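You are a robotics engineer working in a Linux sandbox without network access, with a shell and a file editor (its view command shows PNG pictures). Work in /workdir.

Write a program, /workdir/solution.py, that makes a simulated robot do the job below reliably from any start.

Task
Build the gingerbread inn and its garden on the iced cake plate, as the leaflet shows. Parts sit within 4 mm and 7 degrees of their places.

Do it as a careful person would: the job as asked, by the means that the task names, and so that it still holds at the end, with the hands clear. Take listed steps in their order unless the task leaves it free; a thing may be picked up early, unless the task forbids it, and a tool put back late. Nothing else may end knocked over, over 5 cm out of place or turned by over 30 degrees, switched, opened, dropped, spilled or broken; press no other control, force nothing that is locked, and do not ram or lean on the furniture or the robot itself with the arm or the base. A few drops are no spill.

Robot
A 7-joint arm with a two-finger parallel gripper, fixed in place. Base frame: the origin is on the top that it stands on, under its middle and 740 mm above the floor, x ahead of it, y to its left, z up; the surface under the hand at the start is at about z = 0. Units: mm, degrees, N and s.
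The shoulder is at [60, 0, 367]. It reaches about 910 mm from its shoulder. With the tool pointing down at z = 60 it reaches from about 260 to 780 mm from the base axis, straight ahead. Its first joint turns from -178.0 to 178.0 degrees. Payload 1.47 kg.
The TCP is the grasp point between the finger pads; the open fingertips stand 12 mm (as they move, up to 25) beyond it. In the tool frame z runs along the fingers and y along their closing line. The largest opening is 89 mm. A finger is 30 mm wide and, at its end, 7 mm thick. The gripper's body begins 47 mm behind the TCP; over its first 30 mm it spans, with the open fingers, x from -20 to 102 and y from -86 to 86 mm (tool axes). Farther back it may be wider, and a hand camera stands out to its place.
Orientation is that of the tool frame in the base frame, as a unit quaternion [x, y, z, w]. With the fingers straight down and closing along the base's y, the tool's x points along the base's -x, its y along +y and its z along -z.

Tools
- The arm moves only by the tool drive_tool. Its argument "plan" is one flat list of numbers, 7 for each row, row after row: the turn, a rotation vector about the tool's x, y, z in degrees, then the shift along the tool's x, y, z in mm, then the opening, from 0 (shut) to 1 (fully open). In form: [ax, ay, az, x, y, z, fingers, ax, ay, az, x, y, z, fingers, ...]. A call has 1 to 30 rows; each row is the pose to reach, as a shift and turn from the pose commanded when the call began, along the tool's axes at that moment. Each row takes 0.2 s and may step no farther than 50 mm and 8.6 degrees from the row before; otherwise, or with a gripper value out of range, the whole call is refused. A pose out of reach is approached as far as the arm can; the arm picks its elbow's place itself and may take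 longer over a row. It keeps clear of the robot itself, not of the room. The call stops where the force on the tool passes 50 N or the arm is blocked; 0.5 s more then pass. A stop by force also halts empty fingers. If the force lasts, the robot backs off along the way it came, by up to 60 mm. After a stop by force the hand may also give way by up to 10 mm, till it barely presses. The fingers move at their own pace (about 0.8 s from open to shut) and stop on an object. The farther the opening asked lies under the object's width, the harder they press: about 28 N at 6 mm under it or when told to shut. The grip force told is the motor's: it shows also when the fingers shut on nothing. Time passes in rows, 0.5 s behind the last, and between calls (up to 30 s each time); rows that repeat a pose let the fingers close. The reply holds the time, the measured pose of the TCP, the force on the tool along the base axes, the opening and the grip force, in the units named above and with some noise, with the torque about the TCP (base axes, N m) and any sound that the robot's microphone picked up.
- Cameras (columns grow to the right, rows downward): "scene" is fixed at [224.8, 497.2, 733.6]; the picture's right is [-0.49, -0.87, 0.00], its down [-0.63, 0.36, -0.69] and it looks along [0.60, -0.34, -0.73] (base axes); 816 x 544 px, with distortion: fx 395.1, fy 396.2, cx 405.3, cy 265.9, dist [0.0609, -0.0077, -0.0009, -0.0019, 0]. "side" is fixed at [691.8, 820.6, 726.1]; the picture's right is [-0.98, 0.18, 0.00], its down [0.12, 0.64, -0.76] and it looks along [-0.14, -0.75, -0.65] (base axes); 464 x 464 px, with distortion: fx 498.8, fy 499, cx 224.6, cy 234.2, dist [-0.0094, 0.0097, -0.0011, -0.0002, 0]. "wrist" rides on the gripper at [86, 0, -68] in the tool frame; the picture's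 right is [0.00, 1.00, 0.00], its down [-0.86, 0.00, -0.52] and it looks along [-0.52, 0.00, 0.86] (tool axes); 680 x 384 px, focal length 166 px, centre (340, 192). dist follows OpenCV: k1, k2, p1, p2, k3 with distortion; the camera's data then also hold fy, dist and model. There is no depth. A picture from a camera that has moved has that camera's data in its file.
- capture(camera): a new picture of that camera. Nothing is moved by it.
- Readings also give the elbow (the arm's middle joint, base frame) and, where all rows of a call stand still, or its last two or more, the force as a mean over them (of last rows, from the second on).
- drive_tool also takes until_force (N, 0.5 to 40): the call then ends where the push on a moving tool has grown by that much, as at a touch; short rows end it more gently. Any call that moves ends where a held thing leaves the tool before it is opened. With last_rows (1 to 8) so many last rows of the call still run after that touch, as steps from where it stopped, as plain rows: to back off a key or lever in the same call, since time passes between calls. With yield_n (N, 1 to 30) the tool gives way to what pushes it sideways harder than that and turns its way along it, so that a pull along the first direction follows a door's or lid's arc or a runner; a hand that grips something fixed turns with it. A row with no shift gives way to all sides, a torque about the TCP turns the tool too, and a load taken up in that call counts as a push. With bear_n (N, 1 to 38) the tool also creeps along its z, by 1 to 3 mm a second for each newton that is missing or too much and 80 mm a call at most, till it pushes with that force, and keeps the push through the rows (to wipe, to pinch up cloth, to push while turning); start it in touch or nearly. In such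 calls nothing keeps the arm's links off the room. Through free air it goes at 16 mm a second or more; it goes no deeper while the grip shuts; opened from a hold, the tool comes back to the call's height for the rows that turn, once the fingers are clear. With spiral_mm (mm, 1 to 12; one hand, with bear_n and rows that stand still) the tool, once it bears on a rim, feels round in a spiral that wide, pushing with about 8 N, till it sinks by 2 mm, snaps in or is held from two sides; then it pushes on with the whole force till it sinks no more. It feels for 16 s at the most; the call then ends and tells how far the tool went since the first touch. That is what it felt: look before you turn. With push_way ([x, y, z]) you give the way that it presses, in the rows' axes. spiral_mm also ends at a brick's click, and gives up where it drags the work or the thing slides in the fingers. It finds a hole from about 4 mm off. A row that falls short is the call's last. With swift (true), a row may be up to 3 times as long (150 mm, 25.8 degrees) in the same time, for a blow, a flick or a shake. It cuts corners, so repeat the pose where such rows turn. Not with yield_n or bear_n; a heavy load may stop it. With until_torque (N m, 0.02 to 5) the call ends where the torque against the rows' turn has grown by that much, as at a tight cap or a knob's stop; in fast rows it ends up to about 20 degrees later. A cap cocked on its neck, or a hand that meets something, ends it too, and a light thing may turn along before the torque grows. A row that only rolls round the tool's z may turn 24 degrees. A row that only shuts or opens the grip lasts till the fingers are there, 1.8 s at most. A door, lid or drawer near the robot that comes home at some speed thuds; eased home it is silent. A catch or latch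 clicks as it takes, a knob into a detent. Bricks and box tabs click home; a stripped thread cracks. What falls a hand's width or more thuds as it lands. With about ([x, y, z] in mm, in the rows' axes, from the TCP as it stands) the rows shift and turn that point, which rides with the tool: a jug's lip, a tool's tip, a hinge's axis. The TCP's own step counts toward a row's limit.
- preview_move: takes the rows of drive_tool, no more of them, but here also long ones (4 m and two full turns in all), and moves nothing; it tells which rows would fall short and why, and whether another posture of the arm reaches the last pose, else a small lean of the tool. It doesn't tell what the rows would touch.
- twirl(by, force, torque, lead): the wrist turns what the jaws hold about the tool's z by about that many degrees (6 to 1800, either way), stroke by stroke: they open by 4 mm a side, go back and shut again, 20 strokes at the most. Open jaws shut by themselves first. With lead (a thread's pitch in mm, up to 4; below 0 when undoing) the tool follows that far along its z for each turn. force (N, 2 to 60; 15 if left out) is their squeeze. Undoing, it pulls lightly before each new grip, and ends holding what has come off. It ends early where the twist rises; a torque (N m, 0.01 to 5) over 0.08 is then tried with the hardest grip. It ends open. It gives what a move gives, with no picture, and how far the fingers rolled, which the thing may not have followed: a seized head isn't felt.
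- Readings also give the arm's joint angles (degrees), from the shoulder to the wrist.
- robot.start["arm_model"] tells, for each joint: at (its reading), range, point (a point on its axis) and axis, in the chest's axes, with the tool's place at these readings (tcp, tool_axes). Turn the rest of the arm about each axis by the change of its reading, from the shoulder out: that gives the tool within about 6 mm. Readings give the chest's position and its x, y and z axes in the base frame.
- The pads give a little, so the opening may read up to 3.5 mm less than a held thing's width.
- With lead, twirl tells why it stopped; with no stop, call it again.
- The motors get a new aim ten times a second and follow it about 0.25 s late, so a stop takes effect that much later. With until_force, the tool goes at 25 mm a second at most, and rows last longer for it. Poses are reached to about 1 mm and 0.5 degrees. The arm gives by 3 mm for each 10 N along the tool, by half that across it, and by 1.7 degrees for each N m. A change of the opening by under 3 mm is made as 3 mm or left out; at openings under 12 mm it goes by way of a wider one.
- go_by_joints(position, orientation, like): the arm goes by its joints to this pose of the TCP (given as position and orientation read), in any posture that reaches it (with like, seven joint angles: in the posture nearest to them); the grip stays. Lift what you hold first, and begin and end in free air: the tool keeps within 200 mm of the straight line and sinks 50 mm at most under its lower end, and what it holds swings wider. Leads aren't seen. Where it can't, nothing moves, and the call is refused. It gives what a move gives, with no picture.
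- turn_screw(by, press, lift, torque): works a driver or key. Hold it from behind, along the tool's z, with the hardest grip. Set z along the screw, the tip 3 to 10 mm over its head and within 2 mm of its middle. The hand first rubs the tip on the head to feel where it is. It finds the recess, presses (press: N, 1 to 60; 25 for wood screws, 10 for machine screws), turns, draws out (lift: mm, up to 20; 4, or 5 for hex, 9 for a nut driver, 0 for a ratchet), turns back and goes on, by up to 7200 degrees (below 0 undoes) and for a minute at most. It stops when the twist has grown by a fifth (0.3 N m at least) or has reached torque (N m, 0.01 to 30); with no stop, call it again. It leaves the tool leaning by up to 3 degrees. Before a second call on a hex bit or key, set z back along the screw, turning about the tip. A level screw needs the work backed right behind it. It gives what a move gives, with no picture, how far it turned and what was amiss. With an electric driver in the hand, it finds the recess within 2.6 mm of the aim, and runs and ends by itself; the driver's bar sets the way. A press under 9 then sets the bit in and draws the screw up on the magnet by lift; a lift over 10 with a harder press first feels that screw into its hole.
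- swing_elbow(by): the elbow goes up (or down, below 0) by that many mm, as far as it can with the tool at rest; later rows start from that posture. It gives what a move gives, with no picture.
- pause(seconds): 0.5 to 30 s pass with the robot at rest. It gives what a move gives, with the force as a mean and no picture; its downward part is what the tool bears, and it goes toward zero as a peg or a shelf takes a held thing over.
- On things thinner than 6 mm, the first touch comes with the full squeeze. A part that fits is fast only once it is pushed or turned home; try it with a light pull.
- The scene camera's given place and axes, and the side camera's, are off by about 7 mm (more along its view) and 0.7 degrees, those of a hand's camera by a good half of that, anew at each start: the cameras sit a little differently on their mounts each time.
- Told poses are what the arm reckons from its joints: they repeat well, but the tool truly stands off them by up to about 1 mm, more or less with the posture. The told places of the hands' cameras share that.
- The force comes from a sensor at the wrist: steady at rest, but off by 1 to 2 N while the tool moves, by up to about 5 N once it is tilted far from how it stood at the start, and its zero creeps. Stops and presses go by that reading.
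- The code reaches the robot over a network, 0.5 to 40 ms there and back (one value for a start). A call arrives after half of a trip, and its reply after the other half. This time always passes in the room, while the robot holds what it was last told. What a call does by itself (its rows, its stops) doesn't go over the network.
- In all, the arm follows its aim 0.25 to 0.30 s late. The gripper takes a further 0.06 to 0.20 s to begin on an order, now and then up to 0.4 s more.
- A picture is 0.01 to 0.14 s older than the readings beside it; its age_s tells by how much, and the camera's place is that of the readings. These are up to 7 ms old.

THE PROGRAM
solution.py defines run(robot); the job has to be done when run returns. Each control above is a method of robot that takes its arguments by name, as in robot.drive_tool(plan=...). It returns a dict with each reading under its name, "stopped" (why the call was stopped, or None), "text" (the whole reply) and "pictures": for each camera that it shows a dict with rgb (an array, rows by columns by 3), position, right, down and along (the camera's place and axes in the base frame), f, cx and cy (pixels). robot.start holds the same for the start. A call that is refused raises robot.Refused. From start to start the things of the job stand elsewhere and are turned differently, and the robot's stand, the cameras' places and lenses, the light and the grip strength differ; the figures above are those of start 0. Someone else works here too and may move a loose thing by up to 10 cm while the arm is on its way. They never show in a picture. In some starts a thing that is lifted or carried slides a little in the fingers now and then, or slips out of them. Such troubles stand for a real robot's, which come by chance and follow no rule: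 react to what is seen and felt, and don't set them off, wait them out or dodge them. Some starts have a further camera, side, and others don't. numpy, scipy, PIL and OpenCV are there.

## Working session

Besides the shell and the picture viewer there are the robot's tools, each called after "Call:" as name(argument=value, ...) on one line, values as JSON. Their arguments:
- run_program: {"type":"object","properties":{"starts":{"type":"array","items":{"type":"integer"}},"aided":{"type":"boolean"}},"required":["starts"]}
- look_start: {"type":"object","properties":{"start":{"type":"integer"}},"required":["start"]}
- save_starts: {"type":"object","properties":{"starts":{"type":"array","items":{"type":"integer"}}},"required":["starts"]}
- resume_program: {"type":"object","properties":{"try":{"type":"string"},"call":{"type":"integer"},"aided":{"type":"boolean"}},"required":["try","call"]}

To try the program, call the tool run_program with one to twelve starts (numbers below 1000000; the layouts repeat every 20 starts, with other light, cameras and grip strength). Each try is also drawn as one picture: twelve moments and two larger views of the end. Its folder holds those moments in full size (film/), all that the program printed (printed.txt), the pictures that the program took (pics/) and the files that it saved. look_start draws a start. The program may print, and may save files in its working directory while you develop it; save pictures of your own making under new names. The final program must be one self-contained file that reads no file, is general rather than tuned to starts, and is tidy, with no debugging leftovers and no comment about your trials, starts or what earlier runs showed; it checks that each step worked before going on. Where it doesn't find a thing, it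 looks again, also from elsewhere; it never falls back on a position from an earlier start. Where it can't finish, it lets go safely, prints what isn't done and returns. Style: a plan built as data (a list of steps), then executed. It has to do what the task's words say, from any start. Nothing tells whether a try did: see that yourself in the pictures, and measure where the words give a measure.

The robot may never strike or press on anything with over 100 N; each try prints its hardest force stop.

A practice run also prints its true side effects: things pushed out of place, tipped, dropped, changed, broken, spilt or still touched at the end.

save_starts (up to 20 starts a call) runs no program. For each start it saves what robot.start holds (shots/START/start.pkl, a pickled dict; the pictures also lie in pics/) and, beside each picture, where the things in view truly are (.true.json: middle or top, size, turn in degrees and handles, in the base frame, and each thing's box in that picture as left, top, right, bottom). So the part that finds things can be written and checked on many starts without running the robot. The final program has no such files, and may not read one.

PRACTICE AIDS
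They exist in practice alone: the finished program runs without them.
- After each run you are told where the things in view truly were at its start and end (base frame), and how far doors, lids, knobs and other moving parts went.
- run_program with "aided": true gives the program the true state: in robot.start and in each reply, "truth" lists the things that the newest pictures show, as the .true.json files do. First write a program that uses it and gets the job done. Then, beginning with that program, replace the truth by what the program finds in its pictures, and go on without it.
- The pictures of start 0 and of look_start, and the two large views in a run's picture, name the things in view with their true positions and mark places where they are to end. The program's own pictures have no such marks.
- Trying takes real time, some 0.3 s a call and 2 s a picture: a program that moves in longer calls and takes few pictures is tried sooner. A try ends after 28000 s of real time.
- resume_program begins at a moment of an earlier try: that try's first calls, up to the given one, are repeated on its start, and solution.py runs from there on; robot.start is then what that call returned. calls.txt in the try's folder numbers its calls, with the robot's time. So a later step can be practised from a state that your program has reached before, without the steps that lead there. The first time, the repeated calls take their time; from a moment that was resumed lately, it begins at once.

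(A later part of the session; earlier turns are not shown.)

```bash
cd /workdir && cat src/f_job.py
```

```text
# ---------------------------------------------------------------- the job

# How far a frame may be off in a fit: turns about x, y, z in degrees, then shifts along them in mm.
ROUGH = (1e-3, 1e-3, 3.0, 25.0, 25.0, 1e-3)
FLAT = (0.02, 0.02, 3.0, 25.0, 25.0, 0.3)
LEVEL = (0.12, 0.12, 0.6, 2.0, 2.0, 0.7)
ARM_ERROR = (0.06, 0.06, 0.06, 0.5, 0.5, 0.5)
MOUNT_ERROR = (0.5, 0.5, 0.5, 4.0, 4.0, 6.0)
STANDING = (0.1, 0.01, 2.0, 3.0, 2.0, 0.01)
LEANING = (0.5, 0.5, 0.5, 0.7, 0.7, 0.7)
ANYHOW = (6.0, 6.0, 6.0, 4.0, 4.0, 4.0)
PLACED = (2.0, 2.0, 2.0, 2.0, 2.0, 2.0)

# The views from which the plate is surveyed: height, roll and lean of the hand.
RING = ((150, -120, 0), (150, -60, 20), (130, 0, 0), (150, 60, 20), (150, 120, 0))

# How high over its place a part first meets its seat, and how much lower it may hang if it has slid.
ENTRY = {"wall": 9, "gable": 62, "roof": 14, "ridge": 6, "split fir": 9, "pointed fir": 77, "gumdrop": 6,
         "sign": 9, "fence": 9, "stick": 14}
SLIDE = 22.0

# How far short of its goal the hand may stop with the part in its seat, and how many spots it tries.
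SEATING = {"gable": (12, 4), "pointed fir": (12, 4), "gumdrop": (1.0, 14), "ridge": (4, 0), "stick": (6, 8)}

# Where a part that stops on its seat's rim is tried next: a sunflower of offsets in mm.
HUNT = [shift(*(0.45 + 0.3 * np.sqrt(n)) * turn("z", 137.5 * n)[:3, 0]) for n in range(1, 17)]

# Which kind of part rests on which, so that the lower one can't be taken out again.
CARRIES = {"wall": "gable", "gable": "roof", "roof": "ridge", "split fir": "pointed fir"}

# The job is given up when the same thing has gone wrong this often at one step.
REPEATS = 8


@dataclasses.dataclass(eq=False)
class Step:
    """One part to be put at its place on the plate, under the leaflet's step of this number."""

    number: int
    kind: str
    stuff: str
    place: np.ndarray

    def takes(self, part):
        return (self.kind, self.stuff) == (part.kind, part.stuff)


class Trouble(Exception):
    """A move or a check that went wrong."""


def expect(worked, otherwise):
    if not worked:
        raise Trouble(otherwise)


def stands(part):
    return tilt(part.pose) < 2 and abs(part.pose[2, 3] - part.home[2, 3]) < 1


class Builder:
    """Keeps a model of the board, the plate and the parts, corrects it from pictures, and does the plan's steps."""

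    def __init__(self, robot, plan):
        self.arm, self.mishaps, self.plan = Arm(robot), (Trouble, robot.Refused), plan
        self.board, self.plate = Frame(np.eye(4)), Frame(np.eye(4))
        self.fixtures = board_solids(self.board) + plate_solids(self.plate)
        self.parts = kit_parts(self.board)
        self.done = {}
        self.located, self.reviewed = False, True
        self.busy, self.held, self.jaws, self.way_out = None, None, None, None
        self.astray, self.missed, self.tried = set(), set(), []
        self.rng = np.random.default_rng(0)

    def steps_left(self):
        return [step for step in self.plan if step not in self.done.values()]

    def loose_parts(self):
        return [p for p in self.parts if p.parent is self.board and p not in self.astray]

    def bodies(self):
        return self.fixtures + [p for p in self.parts if p not in self.astray]

    def obstacles(self, but=None):
        """Points to keep off. A part that has gone astray counts where it was last known till it is looked for."""
        solids = [b for b in self.fixtures + self.parts if b is not but and b not in self.missed]
        return np.vstack([clouds(solids), surroundings(self.board.pose)])

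    # -- moving

    def padded_hand(self, margin):
        """Boxes round the hand, all that its fingers sweep as they open or close, and what it holds."""
        boxes = hand_boxes(max(self.arm.opening, self.arm.width), 0)
        boxes[:, 2], boxes[:, 3] = np.minimum(boxes[:, 2], 0), np.maximum(boxes[:, 3], 0)
        if self.held:
            corners = apply(self.held.local, self.held.shape.points)
            corners = np.vstack([corners, corners - SLIDE * self.arm.tool[2, :3]])
            boxes = np.vstack([boxes, bounds(corners)])
        boxes[:, 6] += margin
        return boxes

    def hop(self, start, goal, boxes, points):
        """The legs of the lowest free way from one pose to another: up, across and down."""
        for height in min(start[2, 3], goal[2, 3]) + np.arange(0, 400, 20):
            way = [within(T, 6) for T in straight(*(raised(T, max(0, height - T[2, 3])) for T in (start, goal)))]
            if all(room_left(T, boxes, nearby(points, T), 1.0) >= 0 for T in way):
                return [straight(start, way[0]), way, straight(way[-1], goal)]
        raise Trouble("there is no free way")

    def waypoint(self, near):
        """Some pose in the air over the work. An empty hand may lean there; a full one stays over the board."""
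        bearing, reach, height = self.rng.uniform((-30, 400, -40), (30, 600, 20))
        roll, side, lean = self.rng.uniform((-110, -90, -40), (110, 90, 75))
        ahead = turn("z", heading(near - SHOULDER) + bearing)
        spot, board = SHOULDER + apply(ahead, (reach, 0, height)), self.board.pose
        if self.held:
            spot, lean = apply(board, np.clip(apply(inv(board), spot), (-330, -170, 0), (330, 70, 260))), 0
        axis = ahead @ turn("z", side) @ turn("y", -max(lean, 0)) @ DOWN
        return posed(spot, axis[:3, 2], roll)

    def route(self, goal, boxes, points):
        """The cost and the legs of a way to the goal. The way decides how the joints end up, so it makes a detour
        where the direct one would twist the arm."""
        arm, routes, halfway = self.arm, [], (self.arm.tool + goal)[:3, 3] / 2
        for count in [0] + [1] * 12 + [2] * 30:
            stops = [arm.tool] + [cleared(self.waypoint(halfway), boxes, points, 30) for _ in range(count)] + [goal]
            legs = [leg for A, B in zip(stops, stops[1:]) for leg in self.hop(A, B, boxes, points)]
            routes.append((arm.linkage.twist(arm.joints, sum(legs, [])) + 1.5 * count, legs))
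            if min(cost for cost, _ in routes) < 3 + len(routes) ** 2 / 12:
                break
        return min(routes, key=lambda route: route[0])

    def untwist(self, boxes, points):
        """Goes up, and then by the joints to the arm's usual posture, on a short way that leaves ample room."""
        arm, ways = self.arm, []
        arm.rise(330)
        usual = np.array([heading(arm.tool[:3, 3] - SHOULDER), 0, 0, 90, 0, 90, 0])
        for via in arm.joints + (usual - arm.joints) * self.rng.random((100, 7)):
            path = np.vstack([np.linspace(arm.joints, via, 13)[1:], np.linspace(via, usual, 13)[1:]])
            tools = np.array([arm.linkage.chain(joints)[0] for joints in path])
            if all(room_left(T, boxes, nearby(points, T, 400), 51.0) >= min(10 * n, 50) for n, T in enumerate(tools)):
                ways.append((norm(np.diff(tools[:, :3, 3], axis=0), axis=1).sum(), path[3::4]))
        expect(ways and all(map(arm.take_posture, min(ways, key=lambda way: way[0])[1])), "the arm stays twisted")

    def travel(self, goal):
        """Takes the hand and what it holds to the goal, over whatever stands between."""
        self.come_out()
        boxes, points = self.padded_hand(15), thinned(self.obstacles(self.held), 7.0)
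        cost, legs = self.route(goal, boxes, points)
        if cost > (60 if self.held else 25):
            self.untwist(boxes, points)
            cost, legs = self.route(goal, boxes, points)
        self.check(self.arm.follow(legs), "a move was cut short")

    def come_out(self):
        """Takes the hand gently back out from between the parts."""
        goal, self.way_out = self.way_out, None
        if goal is not None:
            self.check(self.arm.move(within(goal, 1), pace=9), "the hand didn't come up freely")

    def holds(self):
        return abs(self.arm.width - self.jaws.width + 1) < 2.8 and self.arm.squeeze > 0.6

    def check(self, worked, otherwise):
        """Makes sure after a move that the hand still has what it held, and that the move worked."""
        if self.held:
            expect(self.holds(), f"the {self.held.name} has left the fingers")
        expect(worked, otherwise)

    # -- looking

    def find_work(self):
        """Finds board and plate: from the first pictures, or else from a sweep high over the table."""
        arm = self.arm
        views = [View(p, arm.mount if name == "wrist" else None) for name, p in arm.robot.start["pictures"].items()]
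        for bearing in (None, 0, 50, 0, -50):
            if bearing is not None:
                self.come_out()
                arm.rise(430)
                arm.follow([straight(arm.aim, posed(apply(turn("z", bearing), (500, 0, 430)), -UP, 0))])
                views = [arm.look(), arm.look("scene")]
            score, pose = find_board(views)
            self.located = score > 0.3 and self.survey(pose)
            if self.located:
                return
        raise Trouble("the board with the plate wasn't found")

    def survey(self, pose):
        """Finds board and plate near a pose, and how the hand camera truly sits, from a ring of views."""
        arm = self.arm
        self.board.local = self.plate.local = pose

        def view_from(height, roll, lean):
            T = self.plate.pose @ shift(0, -30, height) @ turn("x", lean)
            return self.view_from(posed(T[:3, 3], -T[:3, 2], roll))

        views = [view_from(260, 0, 0)]
        adjust(views, self.bodies(), {self.board: ROUGH, self.plate: ROUGH}, (16, 10, 5))
        views += [view_from(*where) for where in RING]
        loose = {self.plate: FLAT, arm.mount: MOUNT_ERROR, **{view.carrier: ARM_ERROR for view in views}}
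        found, expected = adjust(views, self.bodies(), loose, (16, 8, 4, 2, 2))[self.plate]
        adjust(views, self.bodies(), {self.board: ROUGH}, (12, 6, 3, 2))
        return found > max(300, 0.7 * expected)

    def view_from(self, goal):
        """A picture from the goal, or from as little above it as leaves room."""
        self.come_out()
        if not self.held:
            self.arm.opening = OPEN
        self.travel(cleared(goal, self.padded_hand(17), thinned(self.obstacles(self.held), 7.0), 15))
        return self.arm.look()

    def look_round(self, spot, height):
        rolls = np.array([100, 0, -100]) * (1 if roll_of(self.arm.tool) > 0 else -1) + self.rng.uniform(-15, 15)
        return [self.view_from(posed(np.r_[spot[:2], height], -UP, roll)) for roll in rolls]

    def look_closely(self, part):
        return self.look_round(part.centre, apply(part.pose, part.shape.points)[:, 2].max() + 45)

    def recognise(self, part, views):
        """Puts the part where the views show it. False if they don't."""
        bodies, was = self.bodies() + [part], part.local
        for _ in range(2):
            pose = locate(views, part, bodies, self.board.pose, self.rng)
            if pose is None:
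                break
            part.put(pose, self.board)
            found, expected = adjust(views, bodies, {part: STANDING if stands(part) else ANYHOW}, (6, 4, 3, 2, 2))[part]
            if found > max(20, 0.62 * expected):
                part.put(right_way_up(part), self.board)
                return True
        part.local = was
        return False

    def search(self, part):
        """Looks for a part where it was last known, then all over and round the board, and has a close look at it.
        A part that turns out to sit at its place counts as put there."""
        last = part.centre
        spots = apply(self.board.pose, [(x, y, 0) for x in (-300, 0, 300) for y in (-170, 50)])
        for spot in [last] + sorted(spots, key=lambda s: norm(s - last)):
            if self.recognise(part, self.look_round(spot, 185)):
                self.missed.discard(part)
                views = self.look_closely(part)
                if self.recognise(part, views):
                    break
        else:
            self.missed.add(part)
            return
        self.astray.remove(part)
        for step in self.steps_left():
            off = apply(self.plate.pose @ step.place, part.middle) - part.centre
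            if step.takes(part) and norm(off) < 4 and self.sits(part, step.place, views):
                self.done[part] = step

    def doubt(self, part):
        """Notes that a part may not be where the model has it."""
        part.put(part.pose, self.board)
        self.astray.add(part)
        self.done.pop(part, None)

    def fit_plate(self):
        found, expected = adjust([self.arm.look()], self.bodies(), {self.plate: LEVEL}, (5, 2, 2))[self.plate]
        self.located = found > 0.5 * expected
        expect(self.located, "the plate isn't where it was")

    def sits(self, part, place, views, least=0):
        """Whether the views show the part at its place, by so many edge points; the model then has it there."""
        was = part.local, part.parent
        part.local, part.parent = place, self.plate
        share = presence(views, self.bodies()).get(part, 1.0)
        found, expected = adjust(views, self.bodies(), {self.plate: LEVEL, part: PLACED}, (5, 3, 2))[part]
        mm, degrees = apart(part.local @ shift(*part.middle), place @ shift(*part.middle))
        part.local = place
        if share > 0.3 and found >= max(0.35 * expected - 3, least) and mm < 5 and degrees < 6:
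            return True
        part.local, part.parent = was
        return False

    def confirm(self, part, views):
        """Whether a part sits where it was put, by the views or else by a closer look."""
        place = part.local
        return self.sits(part, place, views, 8) or self.sits(part, place, self.look_round(part.pose[:3, 3], 0))

    def review(self):
        """Looks over the parts on the plate that carry no others. One that has left its place is due again."""
        views = self.look_round(apply(self.plate.pose, (0, -70, 0)), 200) if self.done else []
        for part in reversed(list(self.done)):
            carries = any(p.kind == CARRIES.get(part.kind) and norm(p.centre - part.centre) < 150 for p in self.done)
            if not carries and not self.confirm(part, views):
                self.doubt(part)
                raise Trouble(f"the {part.name} has left its place")
        self.reviewed = True

    # -- handling a part

    def choose(self, step, later):
        """The part for this step and its grip; of two like parts, the one that leaves the other a good grip."""
        def best(part, place, second):
            return choose_grip(part.kind, part.pose, self.plate.pose @ place, self.obstacles(part), second)

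        free = [p for p in self.loose_parts() if step.takes(p) and stands(p)]
        options = []
        for part in free:
            grip = best(part, step.place, any(map(step.takes, self.done)))
            others = zip([p for p in free if p is not part], [s for s in later if s.takes(part)])
            rest = [best(p, s.place, True) for p, s in others]
            if grip:
                options.append((grip.cost + sum(g.cost if g else 100 for g in rest), part, grip))
        return min(options, key=lambda option: option[0], default=[None] * 3)[1:]

    def pick(self, part, grip):
        """Has a look from just over the part, goes down over it by feel, grips it and lifts it clear."""
        arm, spin, (width, wide, _) = self.arm, inv(part.pose) @ grip.source, grip.jaws
        goal = grip.source @ grip.tool
        way = (drawn_out(goal, 1) - goal)[:3, 3]
        tips = apply(goal, [(x, 0, fingertip(wide)) for x in (-15, 15)])
        depth = min(60, (apply(part.pose, part.shape.points) @ way).max() - (tips @ way).min())
        self.come_out()
        arm.opening = max(50.0, wide) if stands(part) else wide
        self.travel(within(drawn_out(goal, depth + 25), 3))

        views, self.busy, self.jaws = [arm.look()], part, grip.jaws
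        found, expected = adjust(views, self.bodies(), {part: STANDING if stands(part) else LEANING}, (6, 3, 2))[part]
        shares = presence(views, self.bodies())
        gone = [p for p in self.loose_parts() if shares.get(p, 1) < 0.25]
        for p in gone:
            self.doubt(p)
        expect(not gone and found >= 0.45 * expected and apart(part.pose @ spin, grip.source)[0] < 5,
               "a part isn't where it was")

        goal = part.pose @ spin @ grip.tool
        arm.opening, self.way_out = wide, drawn_out(goal, max(depth + 6, 35))
        expect(arm.move(drawn_out(goal, depth + 6)) and (arm.feel(goal, 5, pace=4) or arm.over(goal) < 1.5),
               "the fingers met something")
        if part.stuff == "fir":
            arm.pinch(width, 0 if width == WIDTHS[part.kind] else 1.5)
        else:
            arm.fingers(width - (3.0 if part.kind == "gumdrop" else 4.5))
        if not self.holds():
            arm.fingers(wide)
            raise Trouble(f"the fingers didn't close on the {part.name}")
        if stands(part) and (part.kind == "gumdrop" or apart(part.local, part.home)[0] < 3):
            part.home = part.local
        centred = from_six(to_six(inv(arm.tool) @ goal) * (0, 1, 0, 1, 0, 1))
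        part.local, part.parent, self.held = centred @ inv(grip.tool), arm.hand, part
        self.come_out()

    def seat(self, goal, slack, offsets):
        """Lowers the held part by feel. Where it stops on a rim, it tries the offsets round the spot where it has
        come lowest. True once it is within slack of the goal."""
        arm, soft = self.arm, self.held.kind == "gumdrop"
        force, pace = (2.0, 1.0) if soft else (4.0, 2.0)
        least, deepest = np.inf, goal
        for n, offset in enumerate([np.eye(4)] + offsets):
            aim = offset @ deepest
            if n:
                arm.drive([raised(arm.aim, 2.5)] + [raised(aim, arm.over(goal) + 2.5)] * 3)
            arm.feel(aim, force, pace)
            if arm.over(goal) > 2.5 and n == 0 and not soft and self.holds():
                arm.settle()
            expect(self.holds(), f"the {self.held.name} has left the fingers")
            if arm.over(goal) < slack:
                return True
            if arm.over(goal) < least - 0.5:
                least, deepest = arm.over(goal), aim
        return False

    def let_go(self, local, parent, way_out):
        part, self.held = self.held, None
        part.local, part.parent, self.way_out = local, parent, way_out
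        self.arm.fingers(self.jaws.ajar)
        self.come_out()

    def put(self, step, grip):
        """Carries the held part to its place, checks the plate there twice, seats the part and lets go. A roof
        rests on the lower finger, which leaves straight up the slope so as not to drag it along the ridge."""
        arm, part, entry = self.arm, self.held, ENTRY[step.kind]
        place, second = inv(self.plate.pose) @ grip.place, any(map(step.takes, self.done))

        def goal():
            return let_go_at(part.kind, self.plate.pose @ place, inv(part.local), second) @ inv(part.local)

        def check(worked):
            self.check(worked, f"the {part.name} didn't go home")

        self.travel(within(raised(goal(), entry + SLIDE + 4), 3))
        self.fit_plate()
        self.way_out = raised(goal(), entry + SLIDE + 4)
        check(arm.feel(raised(goal(), entry + 4), 4, pace=5))
        self.fit_plate()
        if part.kind == "roof":
            check(arm.move(backed(raised(goal(), entry + 3), 3), until_force=4))
            check(arm.feel(raised(backed(goal(), 3), 3), 4))
            arm.feel(backed(goal(), 3), 4)
            arm.feel(goal(), 4, pace=1)
            check(apart(arm.tool, goal())[0] < 4)
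        else:
            check(arm.move(raised(goal(), entry + 3), rest=1))
            if entry > 40:
                arm.feel(raised(goal(), entry / 2 + 5), 4, pace=4)
            slack, tries = SEATING.get(part.kind, (4, 4))
            check(self.seat(goal(), slack, HUNT[:tries]))
        away = 45 * part.pose[:3, 2] if part.kind == "roof" else 55 * UP
        self.let_go(place, self.plate, shift(*away) @ arm.aim)

    def rests(self, part):
        others = clouds([p for p in self.parts if p is not part and p not in self.missed])
        fixtures = clouds([b for b in self.fixtures if b.name != "board"])
        return free_rests(part, others, fixtures, self.board.pose, self.rng)

    def set_down(self, grip=None):
        """Sets the held part down on the board, where it can be gripped afresh, and sees how it has come to rest.
        A part that has slid in the fingers stops early, so it is let go where it comes lowest."""
        arm, part, board = self.arm, self.held, self.board.pose
        grip = grip or best_rest([Grip(0, None, None, inv(part.local), self.jaws)], sum(self.rests(part), []),
                                 nearby(self.obstacles(part), board, 700))
        expect(grip, f"there is nowhere to set the {part.name} down")
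        goal = grip.place @ inv(part.local)
        above = within(raised(goal, 20 + SLIDE), 1)
        self.travel(above)
        self.busy, self.way_out = part, above
        self.seat(goal, 3, [T @ T @ T for T in HUNT[:12]] + [np.eye(4)])
        self.let_go(inv(board) @ grip.place, self.board, backed(arm.aim, 50))
        self.doubt(part)
        self.search(part)

    def stand_up(self, part, away_from=None):
        """Takes a part as best it can and sets it down better, or away from another part. False if it can't."""
        upright, anyhow = self.rests(part)
        if away_from:
            upright, anyhow = [(cost, T) for cost, T in upright if norm(T[:3, 3] - away_from.centre) > 150], []
        points = self.obstacles(part)
        grip = choose_rescue(part.kind, part.pose, upright, anyhow, points, self.board.pose, self.rng, self.tried)
        if grip:
            self.tried.append(grip.source @ grip.tool)
            self.pick(part, grip)
            self.set_down(grip)
        return bool(grip)

    def make_room(self, part):
        """Takes the nearest loose neighbour away from a part that the fingers can't get at."""
        gaps = {p: norm(p.centre - part.centre) for p in self.loose_parts() if p is not part}
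        return any(self.stand_up(p, part) for p in sorted(gaps, key=gaps.get) if gaps[p] < 130)

    # -- the steps

    def regroup(self):
        """Makes sure of the work. After a mishap it empties the hand, finds what has gone astray, looks over what
        is built and stands up what has fallen, the topmost first."""
        if self.held and not self.holds():
            self.doubt(self.held)
            self.held, self.way_out = None, raised(self.arm.aim, 50)
        if not self.located:
            self.find_work()
        if self.held:
            self.set_down()
        for part in self.parts:
            if part in self.astray - self.missed:
                self.search(part)
        if not self.reviewed:
            self.review()
        for _ in range(4):
            fallen = [p for p in self.loose_parts() if not stands(p)]
            if not any(map(self.stand_up, sorted(fallen, key=lambda p: -p.centre[2]))):
                break

    def do(self, step, later):
        """Does one step and checks that it has worked."""
        part, grip = self.choose(step, later)
        if not grip:
            for part in filter(step.takes, self.parts):
                if part in self.missed:
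                    self.search(part)
                elif part not in self.done and (self.stand_up(part) or self.make_room(part)):
                    break
            raise Trouble(f"no {step.kind} stood where the fingers could take it")
        self.pick(part, grip)
        self.put(step, grip)
        expect(self.confirm(part, [self.arm.look()]), f"the {part.name} doesn't sit at its place")
        self.done[part], self.busy = step, None
        self.reviewed = bool(later)

    def execute(self):
        """Does the first step that is left, again and again, till all are done and a last look has found them so."""
        hindrances = collections.Counter()
        while (self.steps_left() or not self.reviewed) and max(hindrances.values(), default=0) < REPEATS:
            try:
                self.regroup()
                steps = self.steps_left()
                if steps:
                    self.do(steps[0], steps[1:])
            except self.mishaps as mishap:
                print(f"With {len(self.done)} of {len(self.plan)} parts in place: {mishap}.")
                hindrances[len(self.done), str(mishap)] += 1
                if self.busy and not self.held:
                    self.doubt(self.busy)
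                self.busy, self.reviewed = None, False

    def withdraw(self):
        """Sets down whatever is still held and leaves the hand high over the plate."""
        for _ in range(3):
            try:
                if self.held and self.holds():
                    self.set_down()
                self.held = None
                if self.located:
                    self.travel(within(posed(apply(self.plate.pose, (0, -60, 300)), -UP, 0), 15))
                return
            except self.mishaps as mishap:
                print(f"The hand isn't clear of the work: {mishap}.")


def run(robot):
    plan = [Step(number, kind, stuff, place) for number, kind, stuff, places in LEAFLET for place in places]
    builder = Builder(robot, plan)
    builder.execute()
    builder.withdraw()
    if builder.steps_left():
        print("Not done:", ", ".join(f"{step.kind} (step {step.number})" for step in builder.steps_left()))
```

```bash
cd /workdir && cat src/a_geo.py src/b_kit.py
```

```text
"""Builds the gingerbread inn and its garden on the iced cake plate.

The plan is a list of steps made from LEAFLET, one for each part, in the leaflet's order. The program carries a
model of the kit (serving board, plate and parts) and finds where it stands by fitting its edges to the pictures.

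Each step looks at the part, takes it with a grip that keeps the hand clear of everything else, looks at the
plate again, lowers the part by feel, lets go, and checks in a new picture that it sits at its place. A part that
has been moved, has slid in the fingers or has fallen is searched for, stood up on the board and gripped afresh.

Poses are 4 x 4 matrices. Units are mm, degrees and N.
"""

import collections
import dataclasses
import functools
import itertools

import cv2
import numpy as np
from scipy.spatial.transform import Rotation

# ---------------------------------------------------------------- poses

inv = np.linalg.inv
norm = np.linalg.norm
UP = np.array([0.0, 0.0, 1.0])


def shift(x=0.0, y=0.0, z=0.0):
    T = np.eye(4)
    T[:3, 3] = x, y, z
    return T


def turn(axis, degrees):
    i, j = {"x": (1, 2), "y": (2, 0), "z": (0, 1)}[axis]
    c, s = np.cos(np.radians(degrees)), np.sin(np.radians(degrees))
    T = np.eye(4)
    T[i, i], T[i, j], T[j, i], T[j, j] = c, -s, s, c
    return T


def from_six(v):
    """Pose from a rotation vector in degrees and a shift."""
    T = shift(*v[3:6])
    T[:3, :3] = cv2.Rodrigues(np.radians(np.asarray(v[:3], float)))[0]
    return T


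def to_six(T):
    return np.r_[np.degrees(Rotation.from_matrix(T[:3, :3]).as_rotvec()), T[:3, 3]]


def apply(T, points):
    return np.asarray(points, float) @ T[:3, :3].T + T[:3, 3]


def apart(A, B):
    """Distance (mm) and angle (degrees) between two poses."""
    v = to_six(inv(A) @ B)
    return norm(v[3:]), norm(v[:3])


def blend(A, B, share):
    return A @ from_six(to_six(inv(A) @ B) * share)


def heading(v):
    return np.degrees(np.arctan2(v[1], v[0]))


def tilt(T):
    return np.degrees(np.arccos(np.clip(T[2, 2], -1, 1)))


# ---------------------------------------------------------------- solids


class Shape:
    """A closed solid with flat faces, wound anticlockwise as seen from outside."""

    def __init__(self, points, faces):
        self.points = np.array(points, float)
        self.faces = [np.array(f) for f in faces]
        normals = [np.cross(p, np.roll(p, -1, 0)).sum(0) for p in (self.points[f] for f in self.faces)]
        self.normals = np.array([n / max(norm(n), 1e-9) for n in normals])
        self.anchors = np.array([self.points[f[0]] for f in self.faces])
        owner = {(f[i - 1], f[i]): k for k, f in enumerate(self.faces) for i in range(len(f))}
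        self.edges = np.array([(a, b, k, owner[b, a]) for (a, b), k in owner.items() if a < b])
        self.creased = (self.normals[self.edges[:, 2]] * self.normals[self.edges[:, 3]]).sum(1) < 0.85


def slab(outline, y0, y1):
    """An outline in x and z, drawn out from y0 to y1."""
    o = np.array(outline, float)
    if (o[:, 0] * np.roll(o[:, 1], -1) - o[:, 1] * np.roll(o[:, 0], -1)).sum() < 0:
        o = o[::-1]
    n = len(o)
    points = [(x, y, z) for y in (y0, y1) for x, z in o]
    sides = [(i, n + i, n + (i + 1) % n, (i + 1) % n) for i in range(n)]
    return Shape(points, [range(n), range(2 * n - 1, n - 1, -1)] + sides)


def box(x0, x1, y0, y1, z0, z1):
    return slab([(x0, z0), (x1, z0), (x1, z1), (x0, z1)], y0, y1)


def lathe(profile, n=20):
    """A profile of radii and heights, turned about z."""
    a = np.arange(n) * 2 * np.pi / n
    points = [(r * np.cos(t), r * np.sin(t), z) for r, z in profile for t in a]
    last = (len(profile) - 1) * n
    sides = [(k + i, k + (i + 1) % n, k + n + (i + 1) % n, k + n + i) for k in range(0, last, n) for i in range(n)]
    return Shape(points, [range(n - 1, -1, -1), range(last, last + n)] + sides)


def mirrored(half):
    return list(half) + [(-x, z) for x, z in reversed(half) if x > 0]


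class Frame:
    """A pose that may ride on another one."""

    def __init__(self, local, parent=None):
        self.local, self.parent = local, parent

    @property
    def pose(self):
        return self.local if self.parent is None else self.parent.pose @ self.local

    def put(self, pose, parent):
        self.local, self.parent = inv(parent.pose) @ pose, parent


class Body(Frame):
    """A solid at a pose, and what it is made of."""

    def __init__(self, name, shape, stuff, parent, local=np.eye(4)):
        super().__init__(local, parent)
        self.name, self.shape, self.stuff = name, shape, stuff


# ---------------------------------------------------------------- the kit
# The work frame lies on the table under the middle of the serving board's plate: x along the board
# from the house panels to the firs, y toward the leaflet, z up. A part's own frame has its origin
# under the middle of its foot, z up and y through its thickness.

BOARD_TOP, ICING_TOP = 14.0, 30.0
FIR_SIDE = [(30, 0), (30, 11), (18.4, 30.5), (24.5, 30.5), (13.6, 53.5), (18.7, 53.5), (10.4, 76)]
OUTLINES = {
    "wall": mirrored([(65, 0), (65, 60), (51.5, 60), (50, 57), (50, 29.5), (40, 29.5), (40, 57), (38.5, 60)]),
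    "gable": mirrored([(48.5, 0), (50, 3), (50, 30.5), (60, 30.5), (60, 3), (61.5, 0), (75, 0), (75, 48.3),
                       (88.8, 64.5), (82.2, 70), (75.2, 61.4), (0, 125)]),
    "roof": mirrored([(62.5, 0), (62.5, 96)]),
    "split fir": mirrored(FIR_SIDE + [(6.5, 76), (5, 73), (5, 37.5)]),
    "pointed fir": mirrored([(5, 38), (5, 3), (6.5, 0)] + FIR_SIDE + [(0, 92)]),
    "fence": mirrored([(40, 0), (40, 28), (32, 36), (24, 28), (16, 36), (8, 28), (0, 36)]),
    "sign": mirrored([(12, 0), (12, 11), (5.2, 21.5), (5.2, 35.5), (21, 35.5), (21, 61)]),
}
PROFILES = {
    "gumdrop": [(9, 0), (9, 11), (8.1, 15.4), (5.8, 19), (2.7, 20.9)],
    "stick": [(4.5, 0), (4.5, 60)],
    "ridge": [(5, -57), (5, 57)],
}
SHAPES = {kind: slab(outline, -4, 4) for kind, outline in OUTLINES.items()}
SHAPES.update({kind: lathe(profile) for kind, profile in PROFILES.items()})
SHAPES["ridge"] = Shape(apply(turn("y", 90), SHAPES["ridge"].points), SHAPES["ridge"].faces)
WIDTHS = dict(dict.fromkeys(OUTLINES, 8.0), gumdrop=18.0, stick=9.0, ridge=10.0)
ROUND = ("gumdrop", "stick")

# What the kit holds: kind, stuff, half the length of its holder on the board, and the holders' places.
CONTENTS = [
    ("wall", "biscuit", 30, [(-280, -166), (-280, -114)]),
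    ("roof", "biscuit", 30, [(-280, -62), (-280, -10)]),
    ("gable", "biscuit", 40, [(-280, 42), (-280, 94)]),
    ("split fir", "fir", 20, [(225, 42), (325, 42)]),
    ("pointed fir", "fir", 25, [(225, 94), (325, 94)]),
    ("fence", "biscuit", 30, [(235, -62), (235, -10)]),
    ("sign", "biscuit", 12, [(335, -24)]),
    ("stick", "mint", 0, [(85, -170), (140, -170)]),
    ("ridge", "mint", 0, [(285, -155)]),
    ("gumdrop", "yellow", 0, [(-135, -170)]),
    ("gumdrop", "orange", 0, [(-80, -170)]),
    ("gumdrop", "red", 0, [(-25, -170)]),
    ("gumdrop", "purple", 0, [(30, -170)]),
]

HOUSE_Y, EAVE_X, EAVE_Z, PITCH, RIDGE_Z = 35.5, 75.2, 91.4, 40.2, 158.7


def on_plate(x, y, yaw=0.0):
    return shift(x, y, ICING_TOP) @ turn("z", yaw)


def on_slope(side):
    """Where a roof lies on the gables, its foot against their lips."""
    return (shift(0, HOUSE_Y, 0) @ turn("z", 90 - 90 * side) @ shift(EAVE_X, 0, EAVE_Z)
            @ turn("y", PITCH - 90) @ shift(4, 0, 0) @ turn("z", 90))


# The leaflet's steps in their order: number, kind, stuff and the places on the plate.
LEAFLET = [
    (2, "wall", "biscuit", [on_plate(55, HOUSE_Y, 90), on_plate(-55, HOUSE_Y, 90)]),
    (3, "gable", "biscuit", [on_plate(0, HOUSE_Y + 45), on_plate(0, HOUSE_Y - 45)]),
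    (4, "roof", "biscuit", [on_slope(1), on_slope(-1)]),
    (5, "ridge", "mint", [shift(0, HOUSE_Y, RIDGE_Z) @ turn("z", 90)]),
    (6, "split fir", "fir", [on_plate(-122, 45.5, 90), on_plate(122, 45.5, 90)]),
    (7, "pointed fir", "fir", [on_plate(-122, 45.5), on_plate(122, 45.5)]),
    (8, "gumdrop", "orange", [on_plate(85, -57.5)]),
    (8, "gumdrop", "purple", [on_plate(35, -57.5)]),
    (8, "gumdrop", "yellow", [on_plate(-35, -57.5)]),
    (8, "gumdrop", "red", [on_plate(-85, -57.5)]),
    (9, "sign", "biscuit", [on_plate(128, -39.5)]),
    (10, "fence", "biscuit", [on_plate(-95, -95.5), on_plate(95, -95.5)]),
    (11, "stick", "mint", [on_plate(-28, -95.5), on_plate(28, -95.5)]),
]


def plate_solids(plate):
    """The plate with its path and the icing rails, stops and rings that take the parts."""
    solids = [Body("drum", box(-160, 160, -112, 112, BOARD_TOP, 28), "other", plate),
              Body("plate", box(-159, 159, -111, 111, 28, ICING_TOP), "icing", plate),
              Body("path", box(-13, 13, -111, -15.6, ICING_TOP, ICING_TOP + 0.3), "path", plate)]

    def rails(T, gap, thick, high, start, end):
        shape = slab([(gap, 0), (gap + thick, 0), (gap + thick, high), (gap + 2, high), (gap, high - 2.8)], start, end)
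        solids.extend(Body("rail", shape, "icing", plate, T @ turn("z", a)) for a in (0, 180))

    def seat(T, spans, half):
        for start, end in spans:
            rails(T @ turn("z", 90), 4.7, 5.3, 8.7, start, end)
        rails(T, half + 1.1, 4.6, 7.7, -5.7, 5.7)

    ring = lathe([(13.4, 0), (13.4, 5), (11.1, 5), (9.6, 3), (9.6, 0.1)])
    socket = lathe([(9.6, 0), (9.6, 13.2), (7.2, 13.2), (5, 9.2), (5, 0.1)])
    for _, kind, _, places in LEAFLET:
        for T in places:
            if kind in ("gumdrop", "stick"):
                solids.append(Body("rail", ring if kind == "gumdrop" else socket, "icing", plate, T))
            spans = {"wall": [(-32.5, 32.5)], "split fir": [(12.4, 27.7), (-27.7, -12.4)],
                     "fence": [(-29.7, 29.7)], "sign": [(-9.8, 9.8)]}.get(kind)
            if spans:
                seat(T, spans, max(x for x, z in OUTLINES[kind] if z == 0))
    return solids


def board_solids(board):
    """The table, the board and the holders on it."""
    solids = [Body("table", box(-430, 430, -235, 135, -5, 0), "wood", board),
              Body("board", box(-390, 390, -210, 119.5, 0, BOARD_TOP), "board", board)]
    for kind, _, half, places in CONTENTS:
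        for x, y in places:
            T = shift(x, y, BOARD_TOP)
            shapes = []
            if half:
                shapes = [box(-half, half, 6, 10.7, 0, 12), box(-half, half, -10.7, -6, 0, 12)]
            elif kind == "stick":
                shapes = [lathe([(9.5, 0), (9.5, 12)])]
            elif kind == "ridge":
                shapes = [box(a - 4, a + 4, b, b + 5, 0, 16) for a in (-35, 35) for b in (-10.5, 5.5)]
            solids += [Body("holder", shape, "board", board, T) for shape in shapes]
    return solids


class Part(Body):
    """A piece of the kit. It rides on the board, the hand or the plate; home is where the kit keeps it."""

    def __init__(self, kind, stuff, board, home):
        super().__init__(stuff + " gumdrop" if kind == "gumdrop" else kind, SHAPES[kind], stuff, board, home)
        self.kind, self.home = kind, home
        self.middle = (self.shape.points.min(0) + self.shape.points.max(0)) / 2

    @property
    def centre(self):
        return apply(self.pose, self.middle)


def kit_parts(board):
    return [Part(kind, stuff, board, shift(x, y, 29.5 if kind == "ridge" else BOARD_TOP))
            for kind, stuff, _, places in CONTENTS for x, y in places]


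# ---------------------------------------------------------------- the hand

OPEN = 88.9
MOUNT = shift(85.92, -0.44, -68.35) @ turn("y", -31.14) @ turn("z", 90)


def fingertip(opening):
    """How far the fingertips stand beyond the TCP; they swing on links."""
    return np.sqrt(55.0 ** 2 - (opening / 2 - 10) ** 2) - 30.3


def hand_boxes(opening, shut):
    """The hand as boxes in the tool frame: x, y and z limits, and the room that each should keep. They take in
    what the pads sweep as they close from the opening to shut."""
    y, tip = opening / 2, fingertip(opening)
    finger = [(-15, 15, shut / 2, y + 6.3, tip - 40, max(tip, fingertip(shut)), 1.0),
              (-10, 10, y, y + 12.4, tip - 40, tip - 12, 1.5), (-15, 15, y, y + 17, tip - 54, tip - 39, 3.0),
              (-13, 13, y, y + 32, tip - 70, tip - 52, 3.0), (-13, 13, y, y + 45, tip - 75, tip - 57, 2.0)]
    boxes = finger + [(x0, x1, -y1, -y0, z0, z1, room) for x0, x1, y0, y1, z0, z1, room in finger]
    return np.array(boxes + [(-20, 20, -62, 62, -80, -45, 5), (-40, 40, -62, 62, -150, -77, 6),
                             (20, 107, -18, 18, -128, -54, 6), (-56, -30, -19, 19, -118, -79, 5),
                             (-48, 48, -48, 48, -200, -150, 12), (-90, 90, -90, 90, -295, -200, 12)], float)


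def hand_solids(hand, opening):
    """The hand as its own camera sees it."""
    y, tip = opening / 2, fingertip(opening)
    shapes = [("finger", box(-15, 15, y, y + 6, tip - 38, tip)),
              ("other", box(-10, 10, y + 3, y + 13.5, tip - 40, tip - 10.5)),
              ("other", box(-16, 17, y - 0.5, y + 45, -70, tip - 36))]
    return ([Body("hand", shape, stuff, hand, turn("z", a)) for a in (0, 180) for stuff, shape in shapes]
            + [Body("hand", box(-20, 17, -80, 80, -80, -41), "other", hand)])
```

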